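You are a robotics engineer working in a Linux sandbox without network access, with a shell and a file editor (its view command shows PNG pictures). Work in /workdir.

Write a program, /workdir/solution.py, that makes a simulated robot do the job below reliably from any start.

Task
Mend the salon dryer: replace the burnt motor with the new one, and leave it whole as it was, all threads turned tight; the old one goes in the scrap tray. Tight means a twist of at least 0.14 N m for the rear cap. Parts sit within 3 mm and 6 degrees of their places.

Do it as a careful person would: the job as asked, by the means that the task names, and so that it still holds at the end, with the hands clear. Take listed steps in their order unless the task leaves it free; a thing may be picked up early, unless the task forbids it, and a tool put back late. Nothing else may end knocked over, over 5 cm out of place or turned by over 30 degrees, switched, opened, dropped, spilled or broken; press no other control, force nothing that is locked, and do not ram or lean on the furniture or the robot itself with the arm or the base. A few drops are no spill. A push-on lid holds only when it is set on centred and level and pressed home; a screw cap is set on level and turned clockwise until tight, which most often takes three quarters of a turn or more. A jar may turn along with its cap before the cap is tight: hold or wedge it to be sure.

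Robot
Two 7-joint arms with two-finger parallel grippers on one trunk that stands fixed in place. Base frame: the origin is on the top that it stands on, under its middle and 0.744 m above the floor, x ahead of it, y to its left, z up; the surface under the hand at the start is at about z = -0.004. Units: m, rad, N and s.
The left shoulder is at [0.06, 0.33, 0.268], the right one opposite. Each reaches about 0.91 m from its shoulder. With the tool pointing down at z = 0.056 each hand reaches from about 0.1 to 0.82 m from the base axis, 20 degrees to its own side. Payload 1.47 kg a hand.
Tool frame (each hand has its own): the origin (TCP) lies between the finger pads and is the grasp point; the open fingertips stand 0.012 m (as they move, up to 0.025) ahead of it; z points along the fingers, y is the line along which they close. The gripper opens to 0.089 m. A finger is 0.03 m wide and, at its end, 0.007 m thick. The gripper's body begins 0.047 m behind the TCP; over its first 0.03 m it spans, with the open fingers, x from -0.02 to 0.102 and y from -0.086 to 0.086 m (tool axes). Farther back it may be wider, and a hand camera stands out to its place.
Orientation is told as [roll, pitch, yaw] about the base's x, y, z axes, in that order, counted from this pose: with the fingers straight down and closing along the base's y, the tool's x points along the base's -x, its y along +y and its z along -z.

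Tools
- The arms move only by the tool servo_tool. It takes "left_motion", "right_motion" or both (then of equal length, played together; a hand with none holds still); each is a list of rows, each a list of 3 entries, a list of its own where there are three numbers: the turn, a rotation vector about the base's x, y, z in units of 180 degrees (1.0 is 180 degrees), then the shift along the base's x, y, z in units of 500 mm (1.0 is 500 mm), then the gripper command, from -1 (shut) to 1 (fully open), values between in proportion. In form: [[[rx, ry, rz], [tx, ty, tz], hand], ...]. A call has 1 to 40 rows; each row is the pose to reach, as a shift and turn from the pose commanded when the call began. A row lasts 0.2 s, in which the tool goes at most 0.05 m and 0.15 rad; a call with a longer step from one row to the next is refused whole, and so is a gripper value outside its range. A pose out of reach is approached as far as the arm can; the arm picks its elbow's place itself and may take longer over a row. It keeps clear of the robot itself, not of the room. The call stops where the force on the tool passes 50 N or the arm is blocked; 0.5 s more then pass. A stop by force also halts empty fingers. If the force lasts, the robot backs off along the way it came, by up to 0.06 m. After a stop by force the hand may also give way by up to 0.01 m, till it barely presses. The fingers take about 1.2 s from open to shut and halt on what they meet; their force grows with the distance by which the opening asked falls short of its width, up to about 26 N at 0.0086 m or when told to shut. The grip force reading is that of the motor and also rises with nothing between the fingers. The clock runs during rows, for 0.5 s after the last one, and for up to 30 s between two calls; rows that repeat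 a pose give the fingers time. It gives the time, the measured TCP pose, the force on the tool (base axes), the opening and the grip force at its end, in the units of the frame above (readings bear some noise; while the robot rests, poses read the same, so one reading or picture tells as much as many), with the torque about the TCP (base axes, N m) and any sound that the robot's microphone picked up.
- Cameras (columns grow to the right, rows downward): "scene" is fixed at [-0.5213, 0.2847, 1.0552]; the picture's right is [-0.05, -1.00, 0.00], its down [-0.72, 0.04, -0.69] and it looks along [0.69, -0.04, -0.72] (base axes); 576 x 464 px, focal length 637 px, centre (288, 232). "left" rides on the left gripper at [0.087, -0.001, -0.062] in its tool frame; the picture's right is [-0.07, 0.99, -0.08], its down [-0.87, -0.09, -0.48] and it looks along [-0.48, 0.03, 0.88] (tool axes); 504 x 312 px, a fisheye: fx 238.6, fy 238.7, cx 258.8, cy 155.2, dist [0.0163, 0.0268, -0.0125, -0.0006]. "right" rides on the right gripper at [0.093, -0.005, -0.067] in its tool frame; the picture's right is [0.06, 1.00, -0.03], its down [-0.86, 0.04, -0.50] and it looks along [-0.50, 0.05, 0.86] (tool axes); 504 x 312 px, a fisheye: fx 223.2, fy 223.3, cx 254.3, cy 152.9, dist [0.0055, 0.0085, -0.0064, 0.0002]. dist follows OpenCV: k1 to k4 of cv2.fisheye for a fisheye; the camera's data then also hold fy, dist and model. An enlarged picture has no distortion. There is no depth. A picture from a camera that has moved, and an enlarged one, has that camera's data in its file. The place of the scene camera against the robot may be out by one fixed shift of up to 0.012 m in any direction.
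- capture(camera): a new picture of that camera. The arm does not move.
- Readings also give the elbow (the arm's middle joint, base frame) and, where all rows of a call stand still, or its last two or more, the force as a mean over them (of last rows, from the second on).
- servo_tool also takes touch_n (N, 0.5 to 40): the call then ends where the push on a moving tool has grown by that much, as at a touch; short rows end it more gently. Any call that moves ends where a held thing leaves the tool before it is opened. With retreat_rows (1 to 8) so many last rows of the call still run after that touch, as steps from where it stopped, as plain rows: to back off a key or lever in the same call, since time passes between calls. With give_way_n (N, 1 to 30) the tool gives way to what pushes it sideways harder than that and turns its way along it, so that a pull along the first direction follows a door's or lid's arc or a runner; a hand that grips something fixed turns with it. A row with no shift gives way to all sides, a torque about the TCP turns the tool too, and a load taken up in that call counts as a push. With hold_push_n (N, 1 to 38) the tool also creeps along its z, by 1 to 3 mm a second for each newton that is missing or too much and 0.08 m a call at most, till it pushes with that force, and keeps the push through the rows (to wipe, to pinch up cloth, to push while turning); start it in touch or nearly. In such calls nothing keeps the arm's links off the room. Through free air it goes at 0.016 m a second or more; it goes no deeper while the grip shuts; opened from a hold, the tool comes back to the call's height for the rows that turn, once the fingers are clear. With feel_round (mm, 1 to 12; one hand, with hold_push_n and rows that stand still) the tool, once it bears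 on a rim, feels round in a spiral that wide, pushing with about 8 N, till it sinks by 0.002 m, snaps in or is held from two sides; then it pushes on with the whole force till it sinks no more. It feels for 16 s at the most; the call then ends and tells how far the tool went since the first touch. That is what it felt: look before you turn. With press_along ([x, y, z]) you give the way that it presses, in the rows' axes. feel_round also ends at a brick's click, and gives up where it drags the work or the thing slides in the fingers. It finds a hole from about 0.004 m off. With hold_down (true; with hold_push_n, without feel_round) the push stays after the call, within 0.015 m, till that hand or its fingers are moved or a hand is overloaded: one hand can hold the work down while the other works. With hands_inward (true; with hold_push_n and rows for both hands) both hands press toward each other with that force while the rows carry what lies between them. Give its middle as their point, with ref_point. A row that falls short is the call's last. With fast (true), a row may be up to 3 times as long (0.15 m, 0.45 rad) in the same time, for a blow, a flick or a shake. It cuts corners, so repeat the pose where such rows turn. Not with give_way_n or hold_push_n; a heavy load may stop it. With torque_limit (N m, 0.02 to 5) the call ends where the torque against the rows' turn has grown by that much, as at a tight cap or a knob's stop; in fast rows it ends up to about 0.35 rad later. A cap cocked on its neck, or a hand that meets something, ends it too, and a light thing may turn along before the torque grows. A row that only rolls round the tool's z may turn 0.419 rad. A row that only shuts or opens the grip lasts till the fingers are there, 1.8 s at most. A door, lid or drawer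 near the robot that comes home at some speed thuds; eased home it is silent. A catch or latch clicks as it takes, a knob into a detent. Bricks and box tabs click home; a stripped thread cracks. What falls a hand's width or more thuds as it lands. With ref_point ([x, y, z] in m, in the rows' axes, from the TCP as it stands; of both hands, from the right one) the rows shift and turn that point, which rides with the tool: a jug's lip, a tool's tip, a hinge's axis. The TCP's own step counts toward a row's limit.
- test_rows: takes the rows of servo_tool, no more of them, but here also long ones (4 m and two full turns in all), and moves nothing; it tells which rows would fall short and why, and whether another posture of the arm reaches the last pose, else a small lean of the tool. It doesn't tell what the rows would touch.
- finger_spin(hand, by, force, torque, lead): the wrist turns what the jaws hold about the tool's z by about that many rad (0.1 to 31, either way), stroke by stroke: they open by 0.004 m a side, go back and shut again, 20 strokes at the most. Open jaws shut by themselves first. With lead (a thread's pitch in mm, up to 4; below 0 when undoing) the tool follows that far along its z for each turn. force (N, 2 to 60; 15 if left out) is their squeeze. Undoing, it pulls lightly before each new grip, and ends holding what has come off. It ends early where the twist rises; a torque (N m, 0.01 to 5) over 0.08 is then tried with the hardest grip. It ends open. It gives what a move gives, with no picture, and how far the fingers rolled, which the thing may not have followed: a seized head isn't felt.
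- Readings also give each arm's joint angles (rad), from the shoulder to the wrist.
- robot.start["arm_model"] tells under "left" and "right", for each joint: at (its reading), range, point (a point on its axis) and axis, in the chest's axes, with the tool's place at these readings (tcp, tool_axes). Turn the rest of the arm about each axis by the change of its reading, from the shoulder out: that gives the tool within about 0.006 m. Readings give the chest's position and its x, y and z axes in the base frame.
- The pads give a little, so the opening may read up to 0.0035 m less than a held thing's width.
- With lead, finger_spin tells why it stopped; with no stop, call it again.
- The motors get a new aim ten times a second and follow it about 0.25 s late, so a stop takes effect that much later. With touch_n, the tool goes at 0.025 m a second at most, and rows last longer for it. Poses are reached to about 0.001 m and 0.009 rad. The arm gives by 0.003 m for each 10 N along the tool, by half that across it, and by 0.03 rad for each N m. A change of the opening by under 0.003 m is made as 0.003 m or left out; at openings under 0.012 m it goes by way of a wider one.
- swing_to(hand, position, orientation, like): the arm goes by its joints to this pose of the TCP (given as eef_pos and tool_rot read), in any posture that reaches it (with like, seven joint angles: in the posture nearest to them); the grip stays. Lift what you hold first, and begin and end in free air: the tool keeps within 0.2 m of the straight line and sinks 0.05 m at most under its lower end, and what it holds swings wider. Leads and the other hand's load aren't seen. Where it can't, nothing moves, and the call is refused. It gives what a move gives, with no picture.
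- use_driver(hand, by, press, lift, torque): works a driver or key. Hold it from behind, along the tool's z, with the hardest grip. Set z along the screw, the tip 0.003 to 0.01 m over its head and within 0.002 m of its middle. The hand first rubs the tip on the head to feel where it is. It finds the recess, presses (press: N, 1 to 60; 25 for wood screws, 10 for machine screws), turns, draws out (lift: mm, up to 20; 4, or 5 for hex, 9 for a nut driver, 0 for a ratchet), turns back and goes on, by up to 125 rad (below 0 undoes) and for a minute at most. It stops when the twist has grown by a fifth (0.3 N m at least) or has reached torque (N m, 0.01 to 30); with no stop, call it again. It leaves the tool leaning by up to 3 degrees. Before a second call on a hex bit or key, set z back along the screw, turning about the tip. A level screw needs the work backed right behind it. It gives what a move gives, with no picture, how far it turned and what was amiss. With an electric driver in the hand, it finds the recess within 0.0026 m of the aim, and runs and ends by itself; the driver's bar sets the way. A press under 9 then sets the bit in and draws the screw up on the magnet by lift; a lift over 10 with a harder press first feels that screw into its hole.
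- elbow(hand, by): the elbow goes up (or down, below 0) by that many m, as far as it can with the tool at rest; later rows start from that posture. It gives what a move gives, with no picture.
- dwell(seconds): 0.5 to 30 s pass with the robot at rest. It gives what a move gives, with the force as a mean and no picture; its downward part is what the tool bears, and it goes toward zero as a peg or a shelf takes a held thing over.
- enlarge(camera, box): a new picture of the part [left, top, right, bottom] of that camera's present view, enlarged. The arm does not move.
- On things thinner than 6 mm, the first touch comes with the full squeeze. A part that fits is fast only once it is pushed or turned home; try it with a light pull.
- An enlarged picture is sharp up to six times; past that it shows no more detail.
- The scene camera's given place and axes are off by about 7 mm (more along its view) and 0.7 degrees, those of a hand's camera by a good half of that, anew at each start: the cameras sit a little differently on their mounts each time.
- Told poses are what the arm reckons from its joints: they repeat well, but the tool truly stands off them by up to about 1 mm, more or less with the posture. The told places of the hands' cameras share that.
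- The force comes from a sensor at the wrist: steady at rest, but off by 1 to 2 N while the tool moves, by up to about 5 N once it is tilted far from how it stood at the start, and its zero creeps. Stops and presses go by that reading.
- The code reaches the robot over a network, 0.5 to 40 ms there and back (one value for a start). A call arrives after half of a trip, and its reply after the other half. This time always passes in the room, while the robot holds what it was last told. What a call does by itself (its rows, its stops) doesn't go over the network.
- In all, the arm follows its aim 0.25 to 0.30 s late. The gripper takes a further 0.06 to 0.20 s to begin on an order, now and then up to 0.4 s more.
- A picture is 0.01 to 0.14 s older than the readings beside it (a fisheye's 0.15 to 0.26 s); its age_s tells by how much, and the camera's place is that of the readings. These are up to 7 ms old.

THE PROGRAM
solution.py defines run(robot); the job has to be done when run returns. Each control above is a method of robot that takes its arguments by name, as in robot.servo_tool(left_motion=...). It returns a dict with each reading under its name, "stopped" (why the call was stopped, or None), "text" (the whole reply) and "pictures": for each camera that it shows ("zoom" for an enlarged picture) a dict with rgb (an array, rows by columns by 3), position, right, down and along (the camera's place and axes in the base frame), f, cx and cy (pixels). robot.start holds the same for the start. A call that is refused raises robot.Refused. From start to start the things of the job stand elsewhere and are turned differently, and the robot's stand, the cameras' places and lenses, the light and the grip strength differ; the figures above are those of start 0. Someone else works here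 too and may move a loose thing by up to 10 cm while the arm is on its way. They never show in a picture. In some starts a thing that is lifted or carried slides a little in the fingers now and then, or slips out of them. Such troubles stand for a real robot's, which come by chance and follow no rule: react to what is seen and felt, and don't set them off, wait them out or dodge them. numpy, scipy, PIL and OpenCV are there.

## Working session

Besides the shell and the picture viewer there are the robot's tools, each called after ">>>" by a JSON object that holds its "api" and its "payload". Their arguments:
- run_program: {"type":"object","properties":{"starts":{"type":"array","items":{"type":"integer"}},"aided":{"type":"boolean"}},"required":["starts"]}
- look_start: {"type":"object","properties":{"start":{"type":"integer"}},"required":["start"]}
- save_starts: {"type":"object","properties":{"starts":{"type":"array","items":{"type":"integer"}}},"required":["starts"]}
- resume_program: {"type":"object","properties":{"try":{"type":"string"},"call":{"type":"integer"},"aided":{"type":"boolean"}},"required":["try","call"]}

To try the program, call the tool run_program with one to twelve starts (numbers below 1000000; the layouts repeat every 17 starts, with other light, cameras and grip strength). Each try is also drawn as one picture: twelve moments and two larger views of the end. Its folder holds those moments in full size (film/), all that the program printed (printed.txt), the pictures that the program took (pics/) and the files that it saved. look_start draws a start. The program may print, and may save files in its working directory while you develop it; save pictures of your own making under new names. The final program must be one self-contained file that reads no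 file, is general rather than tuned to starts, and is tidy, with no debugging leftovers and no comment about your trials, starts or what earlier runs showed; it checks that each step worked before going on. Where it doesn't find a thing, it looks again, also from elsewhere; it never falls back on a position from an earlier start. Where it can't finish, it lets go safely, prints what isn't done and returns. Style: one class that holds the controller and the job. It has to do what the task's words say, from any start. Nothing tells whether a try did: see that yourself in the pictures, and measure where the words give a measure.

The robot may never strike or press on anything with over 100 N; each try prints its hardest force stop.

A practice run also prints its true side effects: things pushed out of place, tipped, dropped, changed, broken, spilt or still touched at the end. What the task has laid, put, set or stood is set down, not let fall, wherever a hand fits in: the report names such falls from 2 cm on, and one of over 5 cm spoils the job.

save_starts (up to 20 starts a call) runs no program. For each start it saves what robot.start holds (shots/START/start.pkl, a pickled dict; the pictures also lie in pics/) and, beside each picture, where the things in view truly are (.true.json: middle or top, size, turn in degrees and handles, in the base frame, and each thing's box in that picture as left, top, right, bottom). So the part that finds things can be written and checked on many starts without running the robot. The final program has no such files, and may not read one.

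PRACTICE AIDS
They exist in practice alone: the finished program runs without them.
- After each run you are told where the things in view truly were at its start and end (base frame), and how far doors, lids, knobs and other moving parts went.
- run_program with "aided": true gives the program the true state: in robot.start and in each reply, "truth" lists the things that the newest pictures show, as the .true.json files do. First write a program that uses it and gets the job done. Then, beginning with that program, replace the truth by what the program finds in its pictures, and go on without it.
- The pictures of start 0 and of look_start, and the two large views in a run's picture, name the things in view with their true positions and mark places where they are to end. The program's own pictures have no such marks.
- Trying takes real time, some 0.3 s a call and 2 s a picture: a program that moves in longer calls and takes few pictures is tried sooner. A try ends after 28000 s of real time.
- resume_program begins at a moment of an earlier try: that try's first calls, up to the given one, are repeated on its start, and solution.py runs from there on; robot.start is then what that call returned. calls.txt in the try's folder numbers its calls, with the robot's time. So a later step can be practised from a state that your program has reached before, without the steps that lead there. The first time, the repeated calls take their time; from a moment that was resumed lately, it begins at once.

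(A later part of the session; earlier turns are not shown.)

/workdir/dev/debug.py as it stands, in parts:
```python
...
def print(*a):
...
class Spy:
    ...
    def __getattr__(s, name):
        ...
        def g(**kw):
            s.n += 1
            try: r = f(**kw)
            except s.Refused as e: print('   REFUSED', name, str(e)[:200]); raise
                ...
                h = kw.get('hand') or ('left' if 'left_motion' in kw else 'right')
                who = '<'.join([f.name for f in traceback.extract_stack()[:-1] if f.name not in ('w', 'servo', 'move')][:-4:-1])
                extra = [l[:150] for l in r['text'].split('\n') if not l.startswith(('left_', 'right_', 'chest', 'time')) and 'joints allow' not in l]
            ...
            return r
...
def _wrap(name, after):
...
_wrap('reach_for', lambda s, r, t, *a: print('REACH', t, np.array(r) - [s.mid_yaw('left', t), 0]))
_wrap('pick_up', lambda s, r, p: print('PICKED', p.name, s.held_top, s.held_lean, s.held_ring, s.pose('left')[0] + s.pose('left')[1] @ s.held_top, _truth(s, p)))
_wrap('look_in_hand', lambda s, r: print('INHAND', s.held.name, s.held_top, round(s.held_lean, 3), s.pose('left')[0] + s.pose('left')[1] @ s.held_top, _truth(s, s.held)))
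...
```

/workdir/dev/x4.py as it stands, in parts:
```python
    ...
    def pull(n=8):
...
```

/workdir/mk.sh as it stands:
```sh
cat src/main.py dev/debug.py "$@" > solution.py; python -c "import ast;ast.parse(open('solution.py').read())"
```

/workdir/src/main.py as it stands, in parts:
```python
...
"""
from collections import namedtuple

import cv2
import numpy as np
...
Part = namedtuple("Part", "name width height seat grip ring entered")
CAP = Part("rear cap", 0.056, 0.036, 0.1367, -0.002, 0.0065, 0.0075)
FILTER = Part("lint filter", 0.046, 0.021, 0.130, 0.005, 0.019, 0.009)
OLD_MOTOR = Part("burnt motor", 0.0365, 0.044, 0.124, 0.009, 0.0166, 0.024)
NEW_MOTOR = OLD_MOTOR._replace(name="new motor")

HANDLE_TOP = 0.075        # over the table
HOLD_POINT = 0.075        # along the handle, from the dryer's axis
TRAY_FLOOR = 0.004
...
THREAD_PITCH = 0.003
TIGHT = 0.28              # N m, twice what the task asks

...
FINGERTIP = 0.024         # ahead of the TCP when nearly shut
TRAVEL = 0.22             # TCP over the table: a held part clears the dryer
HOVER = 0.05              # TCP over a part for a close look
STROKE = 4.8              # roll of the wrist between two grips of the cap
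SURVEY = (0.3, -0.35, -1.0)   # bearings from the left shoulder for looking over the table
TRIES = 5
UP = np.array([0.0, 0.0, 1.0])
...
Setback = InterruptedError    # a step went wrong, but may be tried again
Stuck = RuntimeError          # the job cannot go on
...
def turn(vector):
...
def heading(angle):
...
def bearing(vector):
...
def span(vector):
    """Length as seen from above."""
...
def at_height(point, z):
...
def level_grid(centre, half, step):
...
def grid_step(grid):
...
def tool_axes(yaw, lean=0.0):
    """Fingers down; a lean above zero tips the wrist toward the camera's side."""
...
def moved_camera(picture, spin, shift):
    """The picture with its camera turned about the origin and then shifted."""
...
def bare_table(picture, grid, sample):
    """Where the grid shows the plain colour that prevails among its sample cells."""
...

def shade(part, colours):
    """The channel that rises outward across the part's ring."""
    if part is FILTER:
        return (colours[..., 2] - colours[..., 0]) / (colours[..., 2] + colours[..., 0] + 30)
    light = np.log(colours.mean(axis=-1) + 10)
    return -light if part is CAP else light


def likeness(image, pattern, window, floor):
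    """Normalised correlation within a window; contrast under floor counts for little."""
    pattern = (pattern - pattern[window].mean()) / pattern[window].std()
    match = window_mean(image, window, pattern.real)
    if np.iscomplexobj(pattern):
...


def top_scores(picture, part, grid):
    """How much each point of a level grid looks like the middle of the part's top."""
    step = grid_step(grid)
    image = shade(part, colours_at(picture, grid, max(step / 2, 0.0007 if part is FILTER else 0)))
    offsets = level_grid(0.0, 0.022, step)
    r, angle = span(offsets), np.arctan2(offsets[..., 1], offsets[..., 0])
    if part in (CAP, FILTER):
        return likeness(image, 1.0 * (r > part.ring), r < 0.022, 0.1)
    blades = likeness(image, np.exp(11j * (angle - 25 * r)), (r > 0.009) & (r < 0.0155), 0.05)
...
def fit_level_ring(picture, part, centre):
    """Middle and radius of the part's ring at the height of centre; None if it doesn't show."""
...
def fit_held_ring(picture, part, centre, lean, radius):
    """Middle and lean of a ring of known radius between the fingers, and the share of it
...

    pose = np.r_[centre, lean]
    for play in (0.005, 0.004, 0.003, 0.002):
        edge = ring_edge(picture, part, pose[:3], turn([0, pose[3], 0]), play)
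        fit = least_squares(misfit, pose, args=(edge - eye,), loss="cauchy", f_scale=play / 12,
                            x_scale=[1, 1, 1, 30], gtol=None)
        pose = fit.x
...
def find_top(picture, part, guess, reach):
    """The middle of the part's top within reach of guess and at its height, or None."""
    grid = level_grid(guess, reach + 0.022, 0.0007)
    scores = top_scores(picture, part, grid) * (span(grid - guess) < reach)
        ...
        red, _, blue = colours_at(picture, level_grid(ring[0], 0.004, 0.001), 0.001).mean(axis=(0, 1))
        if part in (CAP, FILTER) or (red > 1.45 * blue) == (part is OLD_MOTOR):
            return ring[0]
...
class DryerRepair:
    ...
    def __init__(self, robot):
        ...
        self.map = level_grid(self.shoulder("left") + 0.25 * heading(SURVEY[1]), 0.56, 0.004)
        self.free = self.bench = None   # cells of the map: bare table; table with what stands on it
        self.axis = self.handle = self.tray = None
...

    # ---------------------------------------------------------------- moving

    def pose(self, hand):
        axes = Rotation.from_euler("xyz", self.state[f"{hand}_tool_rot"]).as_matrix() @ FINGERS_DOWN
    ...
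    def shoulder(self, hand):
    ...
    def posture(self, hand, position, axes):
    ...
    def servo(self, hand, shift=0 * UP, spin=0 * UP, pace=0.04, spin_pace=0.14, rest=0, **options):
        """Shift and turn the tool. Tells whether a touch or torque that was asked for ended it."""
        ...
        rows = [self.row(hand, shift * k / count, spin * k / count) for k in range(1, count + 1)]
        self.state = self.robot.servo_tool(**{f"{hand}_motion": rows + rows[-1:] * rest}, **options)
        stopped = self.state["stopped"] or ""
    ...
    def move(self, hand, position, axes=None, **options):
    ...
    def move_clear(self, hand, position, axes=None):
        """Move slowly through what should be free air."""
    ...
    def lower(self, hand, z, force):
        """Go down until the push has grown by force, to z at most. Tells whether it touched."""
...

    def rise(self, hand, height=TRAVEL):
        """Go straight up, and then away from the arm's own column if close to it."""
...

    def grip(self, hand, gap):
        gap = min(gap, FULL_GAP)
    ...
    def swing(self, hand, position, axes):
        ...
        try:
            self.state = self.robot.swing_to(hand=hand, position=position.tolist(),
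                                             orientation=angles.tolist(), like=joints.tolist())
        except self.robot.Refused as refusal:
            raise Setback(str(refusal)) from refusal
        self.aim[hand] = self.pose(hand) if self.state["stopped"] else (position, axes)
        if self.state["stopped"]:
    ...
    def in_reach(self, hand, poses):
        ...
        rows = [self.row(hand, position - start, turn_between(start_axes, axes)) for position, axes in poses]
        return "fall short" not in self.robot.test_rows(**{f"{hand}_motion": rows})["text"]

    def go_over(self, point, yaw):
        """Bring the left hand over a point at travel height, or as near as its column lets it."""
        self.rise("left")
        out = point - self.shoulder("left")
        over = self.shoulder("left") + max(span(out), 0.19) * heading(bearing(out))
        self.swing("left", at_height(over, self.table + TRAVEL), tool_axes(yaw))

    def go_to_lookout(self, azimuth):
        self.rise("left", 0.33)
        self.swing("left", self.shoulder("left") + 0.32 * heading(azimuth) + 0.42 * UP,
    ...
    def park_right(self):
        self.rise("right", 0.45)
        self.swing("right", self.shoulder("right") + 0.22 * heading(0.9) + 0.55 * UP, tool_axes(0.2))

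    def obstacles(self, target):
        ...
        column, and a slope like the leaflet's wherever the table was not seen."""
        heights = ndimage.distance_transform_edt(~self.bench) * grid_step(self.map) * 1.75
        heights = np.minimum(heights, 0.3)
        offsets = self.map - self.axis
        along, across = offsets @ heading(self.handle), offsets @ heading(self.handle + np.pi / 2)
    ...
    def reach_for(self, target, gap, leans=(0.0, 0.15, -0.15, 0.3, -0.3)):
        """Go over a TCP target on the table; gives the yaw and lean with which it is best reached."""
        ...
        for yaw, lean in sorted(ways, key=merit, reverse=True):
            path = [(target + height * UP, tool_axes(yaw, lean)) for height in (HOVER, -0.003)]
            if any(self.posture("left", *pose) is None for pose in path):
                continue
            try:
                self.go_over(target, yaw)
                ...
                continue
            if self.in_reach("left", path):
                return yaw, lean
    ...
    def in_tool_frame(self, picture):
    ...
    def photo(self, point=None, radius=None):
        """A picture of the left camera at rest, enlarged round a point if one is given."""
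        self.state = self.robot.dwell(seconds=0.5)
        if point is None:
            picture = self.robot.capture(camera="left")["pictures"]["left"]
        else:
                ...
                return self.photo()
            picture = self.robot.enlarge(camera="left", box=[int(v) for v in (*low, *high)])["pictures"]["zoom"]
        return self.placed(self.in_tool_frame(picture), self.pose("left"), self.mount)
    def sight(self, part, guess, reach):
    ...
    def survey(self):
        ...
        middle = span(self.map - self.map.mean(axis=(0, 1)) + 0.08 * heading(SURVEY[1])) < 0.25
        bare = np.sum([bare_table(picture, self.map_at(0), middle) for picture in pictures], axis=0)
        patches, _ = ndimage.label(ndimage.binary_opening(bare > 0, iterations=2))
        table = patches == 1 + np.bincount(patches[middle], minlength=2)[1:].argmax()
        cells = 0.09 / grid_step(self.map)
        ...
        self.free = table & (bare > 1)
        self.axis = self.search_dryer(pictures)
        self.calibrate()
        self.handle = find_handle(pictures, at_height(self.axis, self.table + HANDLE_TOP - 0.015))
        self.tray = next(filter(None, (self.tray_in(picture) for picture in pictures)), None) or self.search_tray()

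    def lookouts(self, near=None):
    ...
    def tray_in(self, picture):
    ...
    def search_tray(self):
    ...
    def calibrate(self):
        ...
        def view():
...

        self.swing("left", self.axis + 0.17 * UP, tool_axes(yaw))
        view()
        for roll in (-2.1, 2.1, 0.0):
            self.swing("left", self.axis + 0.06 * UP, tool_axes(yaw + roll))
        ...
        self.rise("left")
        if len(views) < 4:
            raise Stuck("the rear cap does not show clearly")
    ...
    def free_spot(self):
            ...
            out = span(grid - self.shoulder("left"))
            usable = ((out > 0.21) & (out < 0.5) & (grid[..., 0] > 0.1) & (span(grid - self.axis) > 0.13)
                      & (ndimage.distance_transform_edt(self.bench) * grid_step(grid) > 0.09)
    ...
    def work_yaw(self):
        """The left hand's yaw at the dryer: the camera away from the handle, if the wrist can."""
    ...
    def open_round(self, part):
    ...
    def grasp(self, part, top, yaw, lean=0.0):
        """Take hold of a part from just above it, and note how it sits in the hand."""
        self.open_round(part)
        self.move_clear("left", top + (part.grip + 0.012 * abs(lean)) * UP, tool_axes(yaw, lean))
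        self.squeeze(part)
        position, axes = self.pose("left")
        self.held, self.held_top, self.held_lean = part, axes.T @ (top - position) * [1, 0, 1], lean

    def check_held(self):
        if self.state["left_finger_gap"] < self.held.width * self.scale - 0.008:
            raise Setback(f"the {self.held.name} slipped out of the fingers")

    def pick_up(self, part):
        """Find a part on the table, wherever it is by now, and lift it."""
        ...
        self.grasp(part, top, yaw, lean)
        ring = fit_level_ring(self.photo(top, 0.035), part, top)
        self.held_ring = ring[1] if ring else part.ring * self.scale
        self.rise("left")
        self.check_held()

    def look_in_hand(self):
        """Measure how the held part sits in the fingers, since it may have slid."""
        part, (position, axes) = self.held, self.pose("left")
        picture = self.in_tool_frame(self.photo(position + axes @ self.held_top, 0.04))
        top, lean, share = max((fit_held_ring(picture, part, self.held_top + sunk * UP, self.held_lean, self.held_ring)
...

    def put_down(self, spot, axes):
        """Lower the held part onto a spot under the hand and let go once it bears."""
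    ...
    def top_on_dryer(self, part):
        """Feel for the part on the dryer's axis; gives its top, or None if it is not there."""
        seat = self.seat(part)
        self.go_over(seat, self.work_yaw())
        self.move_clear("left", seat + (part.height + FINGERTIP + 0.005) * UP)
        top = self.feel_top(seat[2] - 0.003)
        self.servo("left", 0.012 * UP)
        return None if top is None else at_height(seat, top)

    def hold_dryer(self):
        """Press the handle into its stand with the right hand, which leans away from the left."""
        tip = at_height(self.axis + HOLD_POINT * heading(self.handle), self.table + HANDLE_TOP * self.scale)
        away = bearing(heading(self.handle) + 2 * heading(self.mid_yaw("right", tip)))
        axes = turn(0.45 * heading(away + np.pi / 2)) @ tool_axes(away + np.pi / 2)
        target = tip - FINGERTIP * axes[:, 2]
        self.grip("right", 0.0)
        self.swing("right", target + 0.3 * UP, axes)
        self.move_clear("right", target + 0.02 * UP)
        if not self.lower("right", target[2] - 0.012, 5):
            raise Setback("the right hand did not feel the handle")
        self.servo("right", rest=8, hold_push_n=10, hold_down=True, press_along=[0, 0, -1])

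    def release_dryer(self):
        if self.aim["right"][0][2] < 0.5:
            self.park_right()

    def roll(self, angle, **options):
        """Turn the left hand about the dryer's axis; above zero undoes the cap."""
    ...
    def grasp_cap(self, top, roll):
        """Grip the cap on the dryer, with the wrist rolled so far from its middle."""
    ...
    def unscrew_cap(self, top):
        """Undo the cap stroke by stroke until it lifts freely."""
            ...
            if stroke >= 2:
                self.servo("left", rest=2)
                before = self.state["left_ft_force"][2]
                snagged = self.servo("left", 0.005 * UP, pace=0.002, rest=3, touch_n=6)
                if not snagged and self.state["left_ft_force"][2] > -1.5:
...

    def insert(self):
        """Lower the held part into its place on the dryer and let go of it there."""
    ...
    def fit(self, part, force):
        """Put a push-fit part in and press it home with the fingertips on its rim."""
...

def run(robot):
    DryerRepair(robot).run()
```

```bash
cd /workdir && grep -A200 "INHAND rear" runs/019_start5/log.txt | cut -c1-150 | sed -e 's/<attempt//; s/<run//' | head -48; grep "unscrew" runs/019_start5/log.txt | cut -c1-140
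```

```text
INHAND rear cap [-0.0001 -0.     -0.0018] -0.013 [0.2915 0.14   0.2175] TRUE [0.292, 0.14, 0.199] top 0.218 tilt 0 yaw 48.0
  232 378.3 l move_clear<insert<fit_cap p[291.6 140.4 170.9] r[0.005, 0.01, -2.248] F[0.6, -0.2, -0.6] Tz0.02 g0.0569
  233 382.9 l lower<insert<fit_cap p[292.4 140.  137. ] r[-0.003, 0.014, -2.248] F[0.3, 0.2, 0.0] Tz0.02 g0.0569 TOUCH
  234 384.1 l grip<open_round<insert p[292.4 140.  136.9] r[-0.003, 0.014, -2.248] F[0.6, 0.0, -0.4] Tz0.02 g0.0727
   open rear cap TRUE [0.292, 0.14, 0.12] top 0.139 tilt 0 yaw 49.0
  235 385.1 l insert<fit_cap p[292.  139.9 195.2] r[0.0, 0.014, -2.248] F[0.9, -0.3, -0.4] Tz0.01 g0.0727
   open rear cap TRUE [0.292, 0.14, 0.12] top 0.139 tilt 0 yaw 49.0
  236 385.8 l grasp_cap<fit_cap p[291.9 140.  194.5] r[-0.003, 0.014, -2.248] F[0.7, 0.0, -0.6] Tz0.0 g0.0727
  237 387.5 l swing<grasp_cap<fit_cap p[291.6 140.9 187.4] r[0.002, 0.002, -1.428] F[0.6, 0.3, -0.5] Tz0.01 g0.0727
   open rear cap TRUE [0.292, 0.14, 0.12] top 0.139 tilt 0 yaw 49.0
  238 390.1 l move_clear<grasp<grasp_cap p[291.3 140.7 135.3] r[0.002, 0.003, -1.43] F[0.8, 0.0, -0.3] Tz0.01 g0.0727
  239 392.1 l grip<squeeze<grasp p[291.4 140.6 135.5] r[0.002, 0.002, -1.43] F[0.7, -0.2, -0.2] Tz0.02 g0.0564
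  240 394.8 l roll<fit_cap p[292.2 140.  134.9] r[-0.003, 0.004, -2.625] F[-0.2, 1.1, 4.4] Tz0.04 g0.0564
  241 397.2 l roll<fit_cap p[291.9 140.2 134.4] r[-0.003, 0.0, 2.457] F[0.8, 0.1, 2.3] Tz0.03 g0.0564
  242 399.6 l roll<fit_cap p[292.2 139.9 133.6] r[-0.002, -0.002, 1.257] F[0.1, 0.4, 5.0] Tz0.04 g0.0564
  243 401.9 l roll<fit_cap p[292.  139.8 133.1] r[0.003, -0.001, 0.051] F[0.2, 0.4, 2.9] Tz0.04 g0.0564
  244 403.1 l grip<fit_cap p[291.7 140.  132.1] r[0.003, -0.002, 0.059] F[0.4, 0.3, -0.6] Tz0.0 g0.0703
  245 406.1 l roll<fit_cap p[291.4 140.7 131.8] r[-0.004, 0.0, -1.424] F[1.0, -0.1, -0.6] Tz0.01 g0.0703
  246 408.0 l grip<squeeze<fit_cap p[291.7 140.9 132. ] r[-0.002, -0.001, -1.426] F[0.5, 0.1, -0.5] Tz0.0 g0.0571
  247 410.4 l roll<fit_cap p[292.6 140.7 131.8] r[-0.005, -0.002, -2.625] F[0.0, 1.1, 4.4] Tz0.04 g0.0571
  248 412.8 l roll<fit_cap p[292.1 140.3 130.7] r[-0.007, 0.003, 2.459] F[2.7, 0.6, 1.7] Tz0.04 g0.0571
  249 415.2 l roll<fit_cap p[291.8 140.3 130.1] r[-0.007, 0.002, 1.256] F[1.2, -1.6, 2.0] Tz0.03 g0.0571
  250 417.6 l roll<fit_cap p[291.3 140.  129.6] r[-0.005, 0.0, 0.061] F[1.1, -0.5, 3.1] Tz0.02 g0.0571
  251 418.7 l grip<fit_cap p[291.5 140.7 127.7] r[-0.004, 0.0, 0.061] F[0.7, 0.2, -0.6] Tz0.01 g0.0703
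  252 421.7 l roll<fit_cap p[291.9 140.1 128.7] r[-0.002, 0.0, -1.424] F[0.7, -0.2, -0.7] Tz0.01 g0.0703
  253 423.6 l grip<squeeze<fit_cap p[291.7 140.4 128.7] r[0.0, 0.0, -1.424] F[0.2, -0.3, -0.2] Tz0.0 g0.0571
  254 426.0 l roll<fit_cap p[292.2 140.1 127.9] r[-0.005, 0.0, -2.623] F[0.1, 0.6, 2.5] Tz0.06 g0.0571
  255 427.2 l roll<fit_cap p[291.7 140.5 127.7] r[-0.005, 0.0, -2.899] F[-0.2, 0.0, 0.2] Tz-0.21 g0.0571 stopped in row 4 (left hand): the tor
  256 428.4 l grip<open_round<grasp_cap p[291.7 140.5 127.7] r[-0.005, -0.002, -2.89] F[0.8, -0.5, -0.6] Tz0.01 g0.0732
   open rear cap TRUE [0.291, 0.14, 0.115] top 0.133 tilt 0 yaw 134.0
  257 429.4 l grasp_cap<fit_cap p[291.5 140.6 184.3] r[-0.005, 0.0, -2.89] F[1.0, -0.3, -0.7] Tz0.01 g0.0732
  258 430.2 l swing<grasp_cap<fit_cap p[291.8 140.5 184.2] r[0.002, 0.0, -2.829] F[0.4, -0.1, -0.6] Tz0.0 g0.0732
   open rear cap TRUE [0.291, 0.14, 0.115] top 0.133 tilt 0 yaw 134.0
  259 432.9 l move_clear<grasp<grasp_cap p[292.  140.6 131.9] r[0.004, 0.0, -2.831] F[0.7, -0.3, -0.9] Tz0.01 g0.0732
  260 434.8 l grip<squeeze<grasp p[291.9 140.6 132. ] r[0.004, 0.0, -2.831] F[0.7, 0.1, -0.4] Tz0.01 g0.0576
  261 436.1 l roll<fit_cap p[292.1 140.5 132. ] r[0.003, 0.0, -2.866] F[1.0, -0.8, -0.9] Tz0.22 g0.0576
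  262 437.5 l roll<fit_cap p[292.2 140.4 132. ] r[0.002, 0.0, -2.922] F[1.0, -0.5, -0.6] Tz0.23 g0.0576
  263 438.9 l roll<fit_cap p[292.3 140.3 131.9] r[0.002, 0.0, -2.972] F[1.4, -0.7, -0.8] Tz0.21 g0.0576
  264 440.2 l roll<fit_cap p[292.4 140.2 131.9] r[0.001, 0.002, -3.018] F[1.1, -0.8, -0.5] Tz0.21 g0.0576
  265 441.6 l roll<fit_cap p[292.9 140.4 132.1] r[0.004, 0.004, -3.052] F[4.0, -2.1, -0.6] Tz0.71 g0.0571
  266 442.8 l grip<open_round<fit_cap p[292.  140.9 132.2] r[0.003, 0.003, -3.079] F[0.6, -0.2, -0.6] Tz0.0 g0.0725
   open rear cap TRUE [0.292, 0.14, 0.115] top 0.133 tilt 0 yaw 124.0
  267 443.9 l rise<fit_cap p[291.7 140.4 215.8] r[0.002, 0.001, -3.079] F[0.9, -0.2, -0.4] Tz0.01 g0.0725
The dryer is mended.
  50 74.7 l grasp_cap<unscrew_cap<remove_cap p[292.1 140.2 184.6] r[0.002, 0.003, -2.253] F[0.4, -0.3, 0.0] Tz0.0 g0.0725
  51 79.8 l swing<grasp_cap<unscrew_cap p[291.7 140.3 184.3] r[-0.001, 0.002, 0.056] F[0.1, 0.1, 0.0] Tz0.01 g0.0725
  54 92.0 l roll<unscrew_cap<remove_cap p[291.6 140.4 134.9] r[-0.005, 0.002, -1.429] F[-0.3, 0.8, 0.3] Tz0.01 g0.0571
  55 93.1 l grip<unscrew_cap<remove_cap p[291.8 140.3 134.9] r[-0.003, 0.002, -1.429] F[0.2, 0.1, 0.1] Tz0.02 g0.0703
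  56 96.1 l roll<unscrew_cap<remove_cap p[291.4 140.4 135. ] r[-0.003, 0.002, 0.054] F[0.3, -0.2, 0.0] Tz0.01 g0.0703
  57 98.0 l grip<squeeze<unscrew_cap p[291.5 140.3 135.3] r[-0.002, 0.002, 0.058] F[0.0, -0.4, -0.1] Tz0.01 g0.0564
  58 105.6 l roll<unscrew_cap<remove_cap p[291.5 140.5 137.5] r[0.003, 0.0, -1.429] F[0.3, -0.2, -0.1] Tz0.0 g0.0564
  59 106.9 l grip<unscrew_cap<remove_cap p[291.5 140.5 137.5] r[0.003, 0.0, -1.429] F[0.2, 0.1, -0.2] Tz0.0 g0.0703
  60 109.9 l roll<unscrew_cap<remove_cap p[291.5 140.3 136.9] r[-0.002, 0.0, 0.049] F[0.2, -0.1, 0.0] Tz0.01 g0.0703
  61 111.8 l grip<squeeze<unscrew_cap p[291.5 140.3 137. ] r[-0.001, 0.0, 0.054] F[0.4, 0.0, 0.1] Tz0.01 g0.0571
  62 119.4 l roll<unscrew_cap<remove_cap p[291.6 140.3 139.4] r[0.002, 0.002, -1.426] F[0.2, 0.1, -0.2] Tz0.0 g0.0571
  63 120.6 l unscrew_cap<remove_cap<attempt p[291.6 140.3 139.3] r[0.002, 0.002, -1.43] F[0.2, 0.2, -0.3] Tz0.01 g0.0571
  64 122.3 l unscrew_cap<remove_cap<attempt p[291.2 140.3 144.6] r[0.002, 0.002, -1.43] F[0.4, -0.1, 0.0] Tz0.0 g0.0571
```

```bash
cd /workdir && cp src/main.py src/v1.py && python - <<'E'
import re
s=open('src/main.py').read()
def rep(a,b,n=1):
    global s
    assert s.count(a)==n,(a,s.count(a))
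    s=s.replace(a,b)
def between(a,b,new):
    global s
    i=s.index(a);j=s.index(b,i)
    s=s[:i]+new+s[j:]
rep('''OLD_MOTOR = Part("burnt motor", 0.0365, 0.044, 0.124, 0.009, 0.0166, 0.024)
NEW_MOTOR = OLD_MOTOR._replace(name="new motor")
''','''OLD_MOTOR = Part("burnt motor", 0.0365, 0.044, 0.125, 0.009, 0.0166, 0.023)
NEW_MOTOR = OLD_MOTOR._replace(name="new motor")
NECK = Part("dryer's neck", 0.049, 0.009, 0.1095, None, 0.0245, None)
''')
rep('''STROKE = 4.8 ''','''COLUMN_ROOM = 0.19        # the wrist keeps this far from the arm's own column
STROKE = 4.8 ''')
between('def shade(part','def likeness','''def shade(part, colours):
    """The channel that rises outward across the part's ring."""
    red, green, blue = np.moveaxis(colours, -1, 0)
    if part is FILTER:
        return (blue - red) / (blue + red + 30)
    if part is NECK:
        return (red - green) / (red + green + 90)
    light = np.log(colours.mean(axis=-1) + 10)
    return -light if part is CAP else light


''')
rep('''    offsets = level_grid(0.0, 0.022, step)
''','''    window = max(0.022, part.ring + 0.003)
    offsets = level_grid(0.0, window, step)
''')
rep('''    if part in (CAP, FILTER):
        return likeness(image, 1.0 * (r > part.ring), r < 0.022, 0.1)''','''    if part not in MOTORS:
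        return likeness(image, 1.0 * (r > part.ring), r < window, 0.1)''')
rep('''NECK = Part(''','''MOTORS = (OLD_MOTOR, NEW_MOTOR)
NECK = Part(''')
rep("if part in (CAP, FILTER) or (red","if part not in MOTORS or (red")
rep("level_grid(guess, reach + 0.022, 0.0007)","level_grid(guess, reach + 0.028, 0.0007)")
rep('''    pose = np.r_[centre, lean]
    for play''','''    pose, leeway = np.r_[centre, lean], np.array([0.012, 0.003, 0.005, 0.35])
    bounds = pose - leeway, pose + leeway
    for play''')
rep('''x_scale=[1, 1, 1, 30], gtol=None)''','''bounds=bounds, x_scale=[1, 1, 1, 30], gtol=None, max_nfev=40)''')
between('        self.free = self.bench = None','    # ---------------------------------------------------------------- moving','''        self.bare = self.free = None    # cells of the map that show the table; that do so for sure
        self.bench = None               # the table with what stands on it
        self.axis = self.handle = self.tray = None
        self.on_dryer = {CAP, FILTER, OLD_MOTOR}    # parts that may be on the dryer
        self.places = {}                # tops of the parts that stand outside it
        self.dryer_held = False
        self.held = None                # the part in the left hand ...
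        self.held_top = self.held_lean = None       # ... how it sits there, in the tool frame ...
        self.held_ring = None           # ... and how its ring looked then: offset from its top, radius

''')
rep('''    def pose(self, hand):''','''    def call(self, control, **arguments):
        try:
            return getattr(self.robot, control)(**arguments)
        except self.robot.Refused as refusal:
            raise Setback(f"{control} was refused: {refusal}") from refusal

    def pose(self, hand):''')
rep('self.robot.servo_tool(**{','self.call("servo_tool", **{')
between('    def rise(self','    def grip(self','''    def over(self, point, height=TRAVEL):
        """The place so high over a point of the table, or as near as the left arm's column allows."""
        out = point - self.shoulder("left")
        return at_height(self.shoulder("left") + max(span(out), COLUMN_ROOM) * heading(bearing(out)),
                         self.table + height)

    def rise(self, height=TRAVEL):
        """Lift the left hand straight up, and then away from the arm's column if close to it."""
        position = self.aim["left"][0]
        goal = self.over(position, height)
        if position[2] < goal[2] - 0.1 and span(goal - position) > 0.002:
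            self.move("left", position + 0.035 * UP)
        if position[2] < goal[2] - 0.005:
            self.move("left", goal)

''')
s=s.replace('self.rise("left")','self.rise()').replace('self.rise("left", 0.33)','self.rise(0.33)')
between('''        try:
            self.state = self.robot.swing_to''','        self.aim[hand] = self.pose(hand) if','''        self.state = self.call("swing_to", hand=hand, position=position.tolist(),
                               orientation=angles.tolist(), like=joints.tolist())
''')
rep('self.robot.test_rows(**{','self.call("test_rows", **{')
between('    def go_over(self','    def go_to_lookout','''    def go_over(self, point, yaw):
        self.rise()
        self.swing("left", self.over(point), tool_axes(yaw))

''')
rep('''        self.rise("right", 0.45)
        self.swing("right", self.shoulder("right") + 0.22 * heading(0.9) + 0.55 * UP, tool_axes(0.2))
''','''        position, rest = self.aim["right"][0], self.shoulder("right") + 0.22 * heading(0.9) + 0.55 * UP
        self.dryer_held = False
        if position[2] < 0.44:
            self.move("right", at_height(position, 0.45))
        if np.linalg.norm(position - rest) > 0.01:
            self.swing("right", rest, tool_axes(0.2))
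''')
rep('''        heights = ndimage.distance_transform_edt(~self.bench) * grid_step(self.map) * 1.75
        heights = np.minimum(heights, 0.3)
''','''        unseen = ndimage.binary_dilation(~self.bench, iterations=10,
                                         mask=~self.bare & (span(self.map - target) > 0.04))
        heights = np.minimum(ndimage.distance_transform_edt(unseen) * grid_step(self.map) * 1.75, 0.3)
''')
rep('''            path = [(target + height * UP, tool_axes(yaw, lean)) for height in (HOVER, -0.003)]
            if any(self.posture("left", *pose) is None for pose in path):
                continue
''','''            axes = tool_axes(yaw, lean)
            if span(target - 0.3 * axes[:, 2] - self.shoulder("left")) < COLUMN_ROOM - 0.005:
                continue
''')
rep('''            if self.in_reach("left", path):''','''            if self.in_reach("left", [(target + height * UP, axes) for height in (HOVER - 0.005, -0.003)]):''')
rep('self.robot.dwell(seconds=0.5)','self.call("dwell", seconds=0.5)')
rep('self.robot.capture(camera="left")','self.call("capture", camera="left")')
rep('''            picture = self.robot.enlarge(camera="left", box=[int(v) for v in (*low, *high)])["pictures"]["zoom"]''','''            box = [int(edge) for edge in (*low, *high)]
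            picture = self.call("enlarge", camera="left", box=box)["pictures"]["zoom"]''')
between('        table = patches == 1','        self.axis = self.search_dryer','''        self.bare = patches == 1 + np.bincount(patches[middle], minlength=2)[1:].argmax()
        self.free = self.bare & (votes > 1)
        cells = 0.09 / grid_step(self.map)
        self.bench = ndimage.distance_transform_edt(ndimage.distance_transform_edt(~self.bare) <= cells) > cells
''')
rep("bare = np.sum([bare_table(","votes = np.sum([bare_table(")
rep("binary_opening(bare > 0,","binary_opening(votes > 0,")
rep('''        self.tray = next(filter(None, (self.tray_in(picture) for picture in pictures)), None) or self.search_tray()
''','''        trays = [tray for tray in map(self.tray_in, pictures) if tray]
        self.tray = max(trays, key=lambda tray: tray[1]) if trays else self.search_tray()
''')
rep('''        self.swing("left", self.axis + 0.17 * UP, tool_axes(yaw))
        view()
''','''        for offset in (0.17 * UP, 0.09 * UP + ASIDE * heading(yaw + 1.5)):
            self.swing("left", self.axis + offset, tool_axes(yaw + 1.5))
            view()
''')
rep("for roll in (-2.1, 2.1, 0.0):","for roll in (2.1, -2.1, 0.0):")
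rep("if len(views) < 4:","if len(views) < 5:")
rep('''COLUMN_ROOM = 0.19 ''','''ASIDE = 0.07              # TCP beside a point for the camera to look straight down on it
COLUMN_ROOM = 0.19 ''')
rep("(out > 0.21)","(out > 0.24)")
rep('''    def check_held(self):
        if self.state["left_finger_gap"] < self.held.width * self.scale - 0.008:
            raise''','''    def holding(self):
        return self.held is not None and self.state["left_finger_gap"] > self.held.width * self.scale - 0.008

    def held_at(self):
        position, axes = self.pose("left")
        return position + axes @ self.held_top

    def check_held(self):
        if not self.holding():
            raise''')
between('        ring = fit_level_ring(self.photo(top, 0.035)','    def put_down','''        middle, radius = fit_level_ring(self.photo(top, 0.035), part, top) or (top, part.ring * self.scale)
        self.held_ring = self.pose("left")[1].T @ (middle - self.held_at()), radius
        self.rise()
        self.check_held()

    def look_in_hand(self):
        """See whether the held part has slid in the fingers since it was picked up."""
        self.check_held()
        offset, radius = self.held_ring
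        picture = self.in_tool_frame(self.photo(self.held_at(), 0.04))
        fits = [fit_held_ring(picture, self.held, self.held_top + offset + sunk * UP, self.held_lean, radius)
                for sunk in np.arange(-0.006, 0.013, 0.003)]
        middle, lean, share = max(fits, key=lambda fit: fit[2])
        if share < 0.6:
            raise Setback(f"the {self.held.name} does not show clearly in the fingers")
        if np.linalg.norm(middle - offset - self.held_top) > 0.0013:
            self.held_top = (middle - offset) * [1, 0, 1]
        if abs(lean - self.held_lean) > 0.025:
            self.held_lean = lean

''')
rep('''        self.open_round(part)
        self.rise()

    def put_aside''','''        self.check_held()
        self.open_round(part)
        self.on_dryer.discard(part)
        self.rise()

    def put_aside''')
rep('''        """Feel for the part on the dryer's axis; gives its top, or None if it is not there."""
        seat = self.seat(part)
''','''        """Feel for the part on the dryer's axis; gives its top, or None if it is not there."""
        seat = self.seat(part)
''')
rep('''        self.servo("left", 0.012 * UP)
        return None if top is None else at_height(seat, top)
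''','''        self.servo("left", 0.012 * UP)
        return None if top is None else at_height(seat, top)

    def look_down_on(self, part):
        """Tells whether the part is seen in its place, and takes the dryer's axis from it,
        since the dryer has some play in its stand."""
        seat, yaw = self.seat(part), self.work_yaw()
        self.go_over(seat + ASIDE * heading(yaw), yaw)
        top = self.sight(part, seat, 0.008)
        if top is not None:
            self.axis = at_height(top, self.axis[2])
        return top is not None
''')
rep('''        tip = at_height(self.axis + HOLD_POINT''','''        if self.dryer_held:
            return
        if (self.aim["left"][0] - self.axis) @ heading(self.handle) > -0.05:
            self.go_to_lookout(SURVEY[0])
        tip = at_height(self.axis + HOLD_POINT''')
between('''        self.servo("right", rest=8''','    def roll(self','''        self.servo("right", rest=8, hold_push_n=10, hold_down=True, press_along=[0, 0, -1])
        self.dryer_held = True

''')
rep('''                self.servo("left", rest=2)
                before = self.state["left_ft_force"][2]
''','')
between('    def insert(self):','def run(robot):','''    def rock_off_filter(self):
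        """Unclip the held filter and rock it off the motor, which may follow a straight pull."""
        for angle in (0.055, 0.07, 0.085):
            (start, axes), height = self.aim["left"], self.held_at()[2]
            for _ in range(8):
                self.servo("left", 0.0015 * UP, rest=1)
                if self.held_at()[2] > height + 0.002:
                    break
            for step in range(2, 18):
                tilt = turn((-1) ** step * angle * axes[:, 0])
                self.move("left", start + (0.001 * step - 0.018) * UP + 0.018 * tilt @ UP, tilt @ axes, rest=1)
            self.move("left", start + 0.018 * UP, axes)
            self.draw_up()
            if self.sight(OLD_MOTOR, self.seat(OLD_MOTOR) + 0.008 * UP, 0.015) is not None:
                return
            self.lower("left", start[2], 8)
        raise Setback("the burnt motor does not part from the lint filter")

    def draw_up(self):
        self.servo("left", 0.035 * UP, pace=0.002)
        self.check_held()
        self.rise()

    def take_off(self, part):
        """Take a part off the dryer into the left hand. Tells whether it was there."""
        if part not in self.on_dryer:
            return False
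        if part is not CAP:
            self.hold_dryer()
        top = self.top_on_dryer(part)
        if top is None:
            self.on_dryer.discard(part)
            return False
        if part is CAP:
            self.unscrew_cap(top)
        else:
            self.grasp(part, top, self.work_yaw())
        if part is FILTER:
            self.rock_off_filter()
        else:
            self.draw_up()
        return True

    def insert(self):
        """Lower the held part into its place on the dryer and let go of it; gives its top."""
        part, yaw = self.held, self.work_yaw()
        seat = self.seat(part)
        self.on_dryer.add(part)
        self.go_over(seat, yaw)
        ring = heading(yaw + np.pi * np.array([0, 1, 0.5, 1.5]))
        for nudge in (0 * UP, *(0.0015 * ring), *(0.003 * ring)):
            self.look_in_hand()
            axes = tool_axes(yaw, self.held_lean)
            home = seat + nudge - axes @ self.held_top
            clear = home + (part.height * self.scale + 0.002) * UP
            self.move_clear("left", clear + 0.004 * UP, axes)
            self.move_clear("left", at_height(2 * clear - self.pose("left")[0], clear[2]))
            self.lower("left", home[2] - 0.004, 5 if part is CAP else 10)
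            self.check_held()
            top = self.held_at()
            if top[2] < seat[2] + part.entered:
                self.open_round(part)
                self.places.pop(part)
                self.move("left", at_height(self.aim["left"][0], seat[2] + HOVER + 0.01))
                return at_height(seat, top[2])
            self.move("left", clear + 0.01 * UP)
        raise Setback(f"the {part.name} does not enter its place")

    def press_home(self, part):
        """Push on the rim of an inserted part with both fingertips."""
        seat = self.seat(part)
        self.swing("left", seat + (HOVER + 0.01) * UP, tool_axes(self.work_yaw()))
        self.grip("left", part.width * self.scale - 0.015)
        if not self.lower("left", seat[2] + FINGERTIP - 0.016, PRESS):
            raise Setback(f"the {part.name} is not felt in its place")
        if abs(self.pose("left")[0][2] - FINGERTIP - seat[2]) > 0.0025:
            raise Setback(f"the {part.name} does not go home")

    def screw_down(self, top):
        """Turn the cap stroke by stroke until it binds at the end of its thread; gives its top."""
        for _ in range(6):
            self.grasp_cap(top, STROKE / 2)
            binds = any(self.roll(-STROKE / 4, hold_push_n=4, torque_limit=0.12) for _ in range(4))
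            top = at_height(top, self.held_at()[2])
            if binds and top[2] < self.seat(CAP)[2] + 0.0015:
                return top
        raise Setback("the rear cap does not run down its thread")

    def tighten(self):
        self.grasp_cap(self.seat(CAP), 1.0)
        slack = self.call("dwell", seconds=0.5)["left_ft_torque"][2]
        for _ in range(80):
            self.roll(-0.015, rest=2)
            if self.state["left_ft_torque"][2] - max(slack, 0.0) > TIGHT:
                self.open_round(CAP)
                return
        raise Setback("the rear cap does not get tight")

    # --------------------------------------------------------------- the job

    def remove(self, part):
        if self.take_off(part):
            self.put_aside()

    def scrap_old_motor(self):
        if not self.take_off(OLD_MOTOR):
            self.park_right()
            self.tray = self.search_tray()
            self.pick_up(OLD_MOTOR)
        for _ in range(TRIES):
            middle = self.tray[0]
            out = middle - self.shoulder("left")
            spot = at_height(middle + np.clip(COLUMN_ROOM - span(out), 0, 0.015) * heading(bearing(out)),
                             self.table + TRAY_FLOOR)
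            yaw, lean = self.reach_for(spot + (OLD_MOTOR.height + OLD_MOTOR.grip) * UP, 0.055, (0.0, 0.1, 0.2, 0.3))
            self.park_right()
            self.move("left", self.aim["left"][0], tool_axes(yaw, 0.15))     # to see past the motor
            tray = self.tray_in(self.photo())
            if tray is None:
                raise Setback("the scrap tray is not where it was seen")
            self.tray = tray
            if span(tray[0] - middle) < 0.008:
                break
        else:
            raise Setback("the scrap tray does not stay in one place")
        self.put_down(spot, tool_axes(yaw, lean))
        top, tray = self.sight(OLD_MOTOR, self.places[OLD_MOTOR], 0.05), self.tray_in(self.photo()) or self.tray
        if top is None or span(top - tray[0]) > tray[1]:
            raise Setback("the burnt motor is not seen in the scrap tray")

    def set_in(self, part, beneath):
        """Fetch a part and set it on the dryer, from scratch if an earlier attempt left it there."""
        self.remove(part)
        self.park_right()
        self.pick_up(part)
        self.look_down_on(beneath)
        return self.insert()

    def push_in(self, part, beneath):
        self.set_in(part, beneath)
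        self.press_home(part)
        if not self.look_down_on(part):
            raise Setback(f"the {part.name} is not seen in its place")

    def screw_on_cap(self):
        self.screw_down(self.set_in(CAP, FILTER))
        self.tighten()
        top = self.top_on_dryer(CAP)
        if top is None or top[2] > self.seat(CAP)[2] + 0.001:
            raise Setback("the rear cap does not sit as low as it did")

    def recover(self):
        """After a setback: set down what the left hand carries, and bring both hands up."""
        if self.holding():
            top, seat = self.held_at(), self.seat(self.held)
            if span(top - seat) > 0.01 or top[2] > seat[2] + self.held.entered:
                try:
                    self.put_aside()
                except Setback:
                    if self.holding():
                        self.lower("left", self.table, 4)
        self.held = None
        self.grip("left", max(self.gap["left"], self.state["left_finger_gap"] + 0.016))
        self.rise()
        self.park_right()

    def attempt(self, step, *arguments):
        for _ in range(TRIES):
            try:
                return step(*arguments)
            except Setback as setback:
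                reason = setback
                print(f"Setback: {reason}")
            with suppress(Setback):
                self.recover()
        raise Stuck(reason)

    def run(self):
        steps = {"find the dryer": (self.survey,),
                 "measure the table": (self.measure_table,),
                 "take off the rear cap": (self.remove, CAP),
                 "take off the lint filter": (self.remove, FILTER),
                 "put the burnt motor in the scrap tray": (self.scrap_old_motor,),
                 "fit the new motor": (self.push_in, NEW_MOTOR, NECK),
                 "fit the lint filter": (self.push_in, FILTER, NEW_MOTOR),
                 "screw the rear cap tight": (self.screw_on_cap,)}
        try:
            for name in list(steps):
                self.attempt(*steps[name])
                del steps[name]
            print("The dryer is mended.")
        except Stuck as reason:
            print(f"Stopped: {reason}. Not done: {'; '.join(steps)}.")
        with suppress(Setback):
            self.recover()
            self.rise(0.33)


''')
rep("from collections import namedtuple\n","from collections import namedtuple\nfrom contextlib import suppress\n")
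rep('''TIGHT = 0.28 ''','''PRESS = 34                # N, to seat a push fit
TIGHT = 0.28 ''')
open('src/main.py','w').write(s)
E
grep -n "release_dryer\|self.robot\." src/main.py; python - <<'E'
import sys,pickle;sys.path.insert(0,'/workdir/src')
from main import *
np.set_printoptions(precision=4,suppress=True)
for run,tab,sc in(('025_start0',-0.0038,1.012),('026_start6',-0.0096,0.968)):
    P=pickle.load(open(f'/workdir/runs/{run}/pics.pkl','rb'))
    c=at_height(P[0]['pose'][0],tab+0.1095*sc)
    for p in P:
        print(run,c,find_top(p['pic'],NECK,c,0.008),top_scores(p['pic'],NECK,level_grid(c,0.036,0.0007)).max(),fit_level_ring(p['pic'],NECK,c))
import time
for p in pickle.load(open(f'/workdir/runs/019_start6/pics.pkl','rb')):
    if 'look_in_hand' in p['who']:
        pos,ax=p['pose'];pic=moved_camera(p['pic'],ax.T,-ax.T@pos);n,top,lean,rad=p['held']
        part={q.name:q for q in(CAP,FILTER,NEW_MOTOR)}[n];t=time.time()
        print(n,top,lean,p['T'][n]['tilt'],ax.T@(at_height(p['T'][n]['centre'],p['T'][n]['foot_top_z'][1])-pos))
        for sunk in np.arange(-0.006,0.013,0.003): print('   ',*fit_held_ring(pic,part,top+sunk*UP,lean,rad))
        print(time.time()-t);break
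E
```

```text
334:        except self.robot.Refused as refusal:
025_start0 [0.2467 0.1107 0.107 ] [0.2491 0.1144 0.107 ] 0.4245301 (array([0.2491, 0.1143, 0.107 ]), np.float64(0.023848838651533835))
025_start0 [0.2467 0.1107 0.107 ] [0.2461 0.1109 0.107 ] 0.5737787 (array([0.2461, 0.1109, 0.107 ]), np.float64(0.024326297761877353))
025_start0 [0.2467 0.1107 0.107 ] [0.2453 0.1103 0.107 ] 0.5709775 (array([0.2453, 0.1103, 0.107 ]), np.float64(0.024248753078165125))
025_start0 [0.2467 0.1107 0.107 ] [0.2458 0.1109 0.107 ] 0.46188328 (array([0.2458, 0.1109, 0.107 ]), np.float64(0.02397392273925711))
026_start6 [0.3223 0.1604 0.0964] None 0.38820744 None
026_start6 [0.3223 0.1604 0.0964] [0.3211 0.1617 0.0964] 0.4972146 (array([0.3211, 0.1617, 0.0964]), np.float64(0.023938688415442482))
026_start6 [0.3223 0.1604 0.0964] [0.3209 0.1613 0.0964] 0.4506584 (array([0.3209, 0.1613, 0.0964]), np.float64(0.023821097182480162))
026_start6 [0.3223 0.1604 0.0964] [0.3215 0.1614 0.0964] 0.4350379 (array([0.3215, 0.1614, 0.0964]), np.float64(0.023760107649476687))
new motor [0.0019 0.     0.0108] 0.15 7 [0.0066 0.0009 0.0151]
    [ 0.0033 -0.003   0.0045] 0.20666921015513168 0.4166666666666667
    [0.0066 0.003  0.0028] 0.24531292247225742 0.2722222222222222
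    [ 0.0089 -0.003   0.0058] 0.15948555195576514 0.21666666666666667
    [ 0.0036 -0.0002  0.0188] 0.12784065071908726 0.7388888888888889
    [ 0.0032 -0.0001  0.0193] 0.1343231489074645 0.7944444444444444
    [ 0.0032 -0.0001  0.0193] 0.13373557302669392 0.7944444444444444
    [ 0.0032 -0.0001  0.0192] 0.13445764730386428 0.7888888888888889
0.30268025398254395
```

```bash
cd /workdir && sed -i 's/0.1095, None, 0.0245, None/0.1095, None, 0.024, None/; s/window = max(0.022, part.ring + 0.003)/window = max(0.022, part.ring + 0.002)/' src/main.py && python - <<'E'
s=open('dev/debug.py').read()
s=s.replace("('w', 'servo', 'move')","('w', 'servo', 'move', 'call', 'attempt', 'run', '<genexpr>')")
s=s.replace("s.held_lean, s.held_ring, s.pose","s.held_lean, *s.held_ring, s.pose")
s=s.replace("def run(robot):","_wrap('press_home', lambda s, r, p: print('PRESSED', p.name, round(s.pose('left')[0][2] - FINGERTIP - s.seat(p)[2], 4)))\ndef run(robot):")
open('dev/debug.py','w').write(s)
E
cat > dev/latch.py <<'E'
def _latch(s, r, part, *a):
    if part is not FILTER: return
    for k in range(2):
        s.hold_dryer(); top = s.top_on_dryer(FILTER); s.grasp(FILTER, top, s.work_yaw()); z0 = s.pose('left')[0][2]; o = ''
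        for i in range(7):
            s.servo('left', 0.0008 * UP, rest=3); o += f" {(s.pose('left')[0][2]-z0)*1000:.1f}:{s.state['left_ft_force'][2]}"
        print('LATCH', o)
        s.open_round(FILTER); s.rise(); s.park_right(); s.press_home(FILTER); s.rise()
    s.look_down_on(FILTER)
_wrap('push_in', _latch)
E
sh mk.sh dev/latch.py
```

```text
(no output)
```

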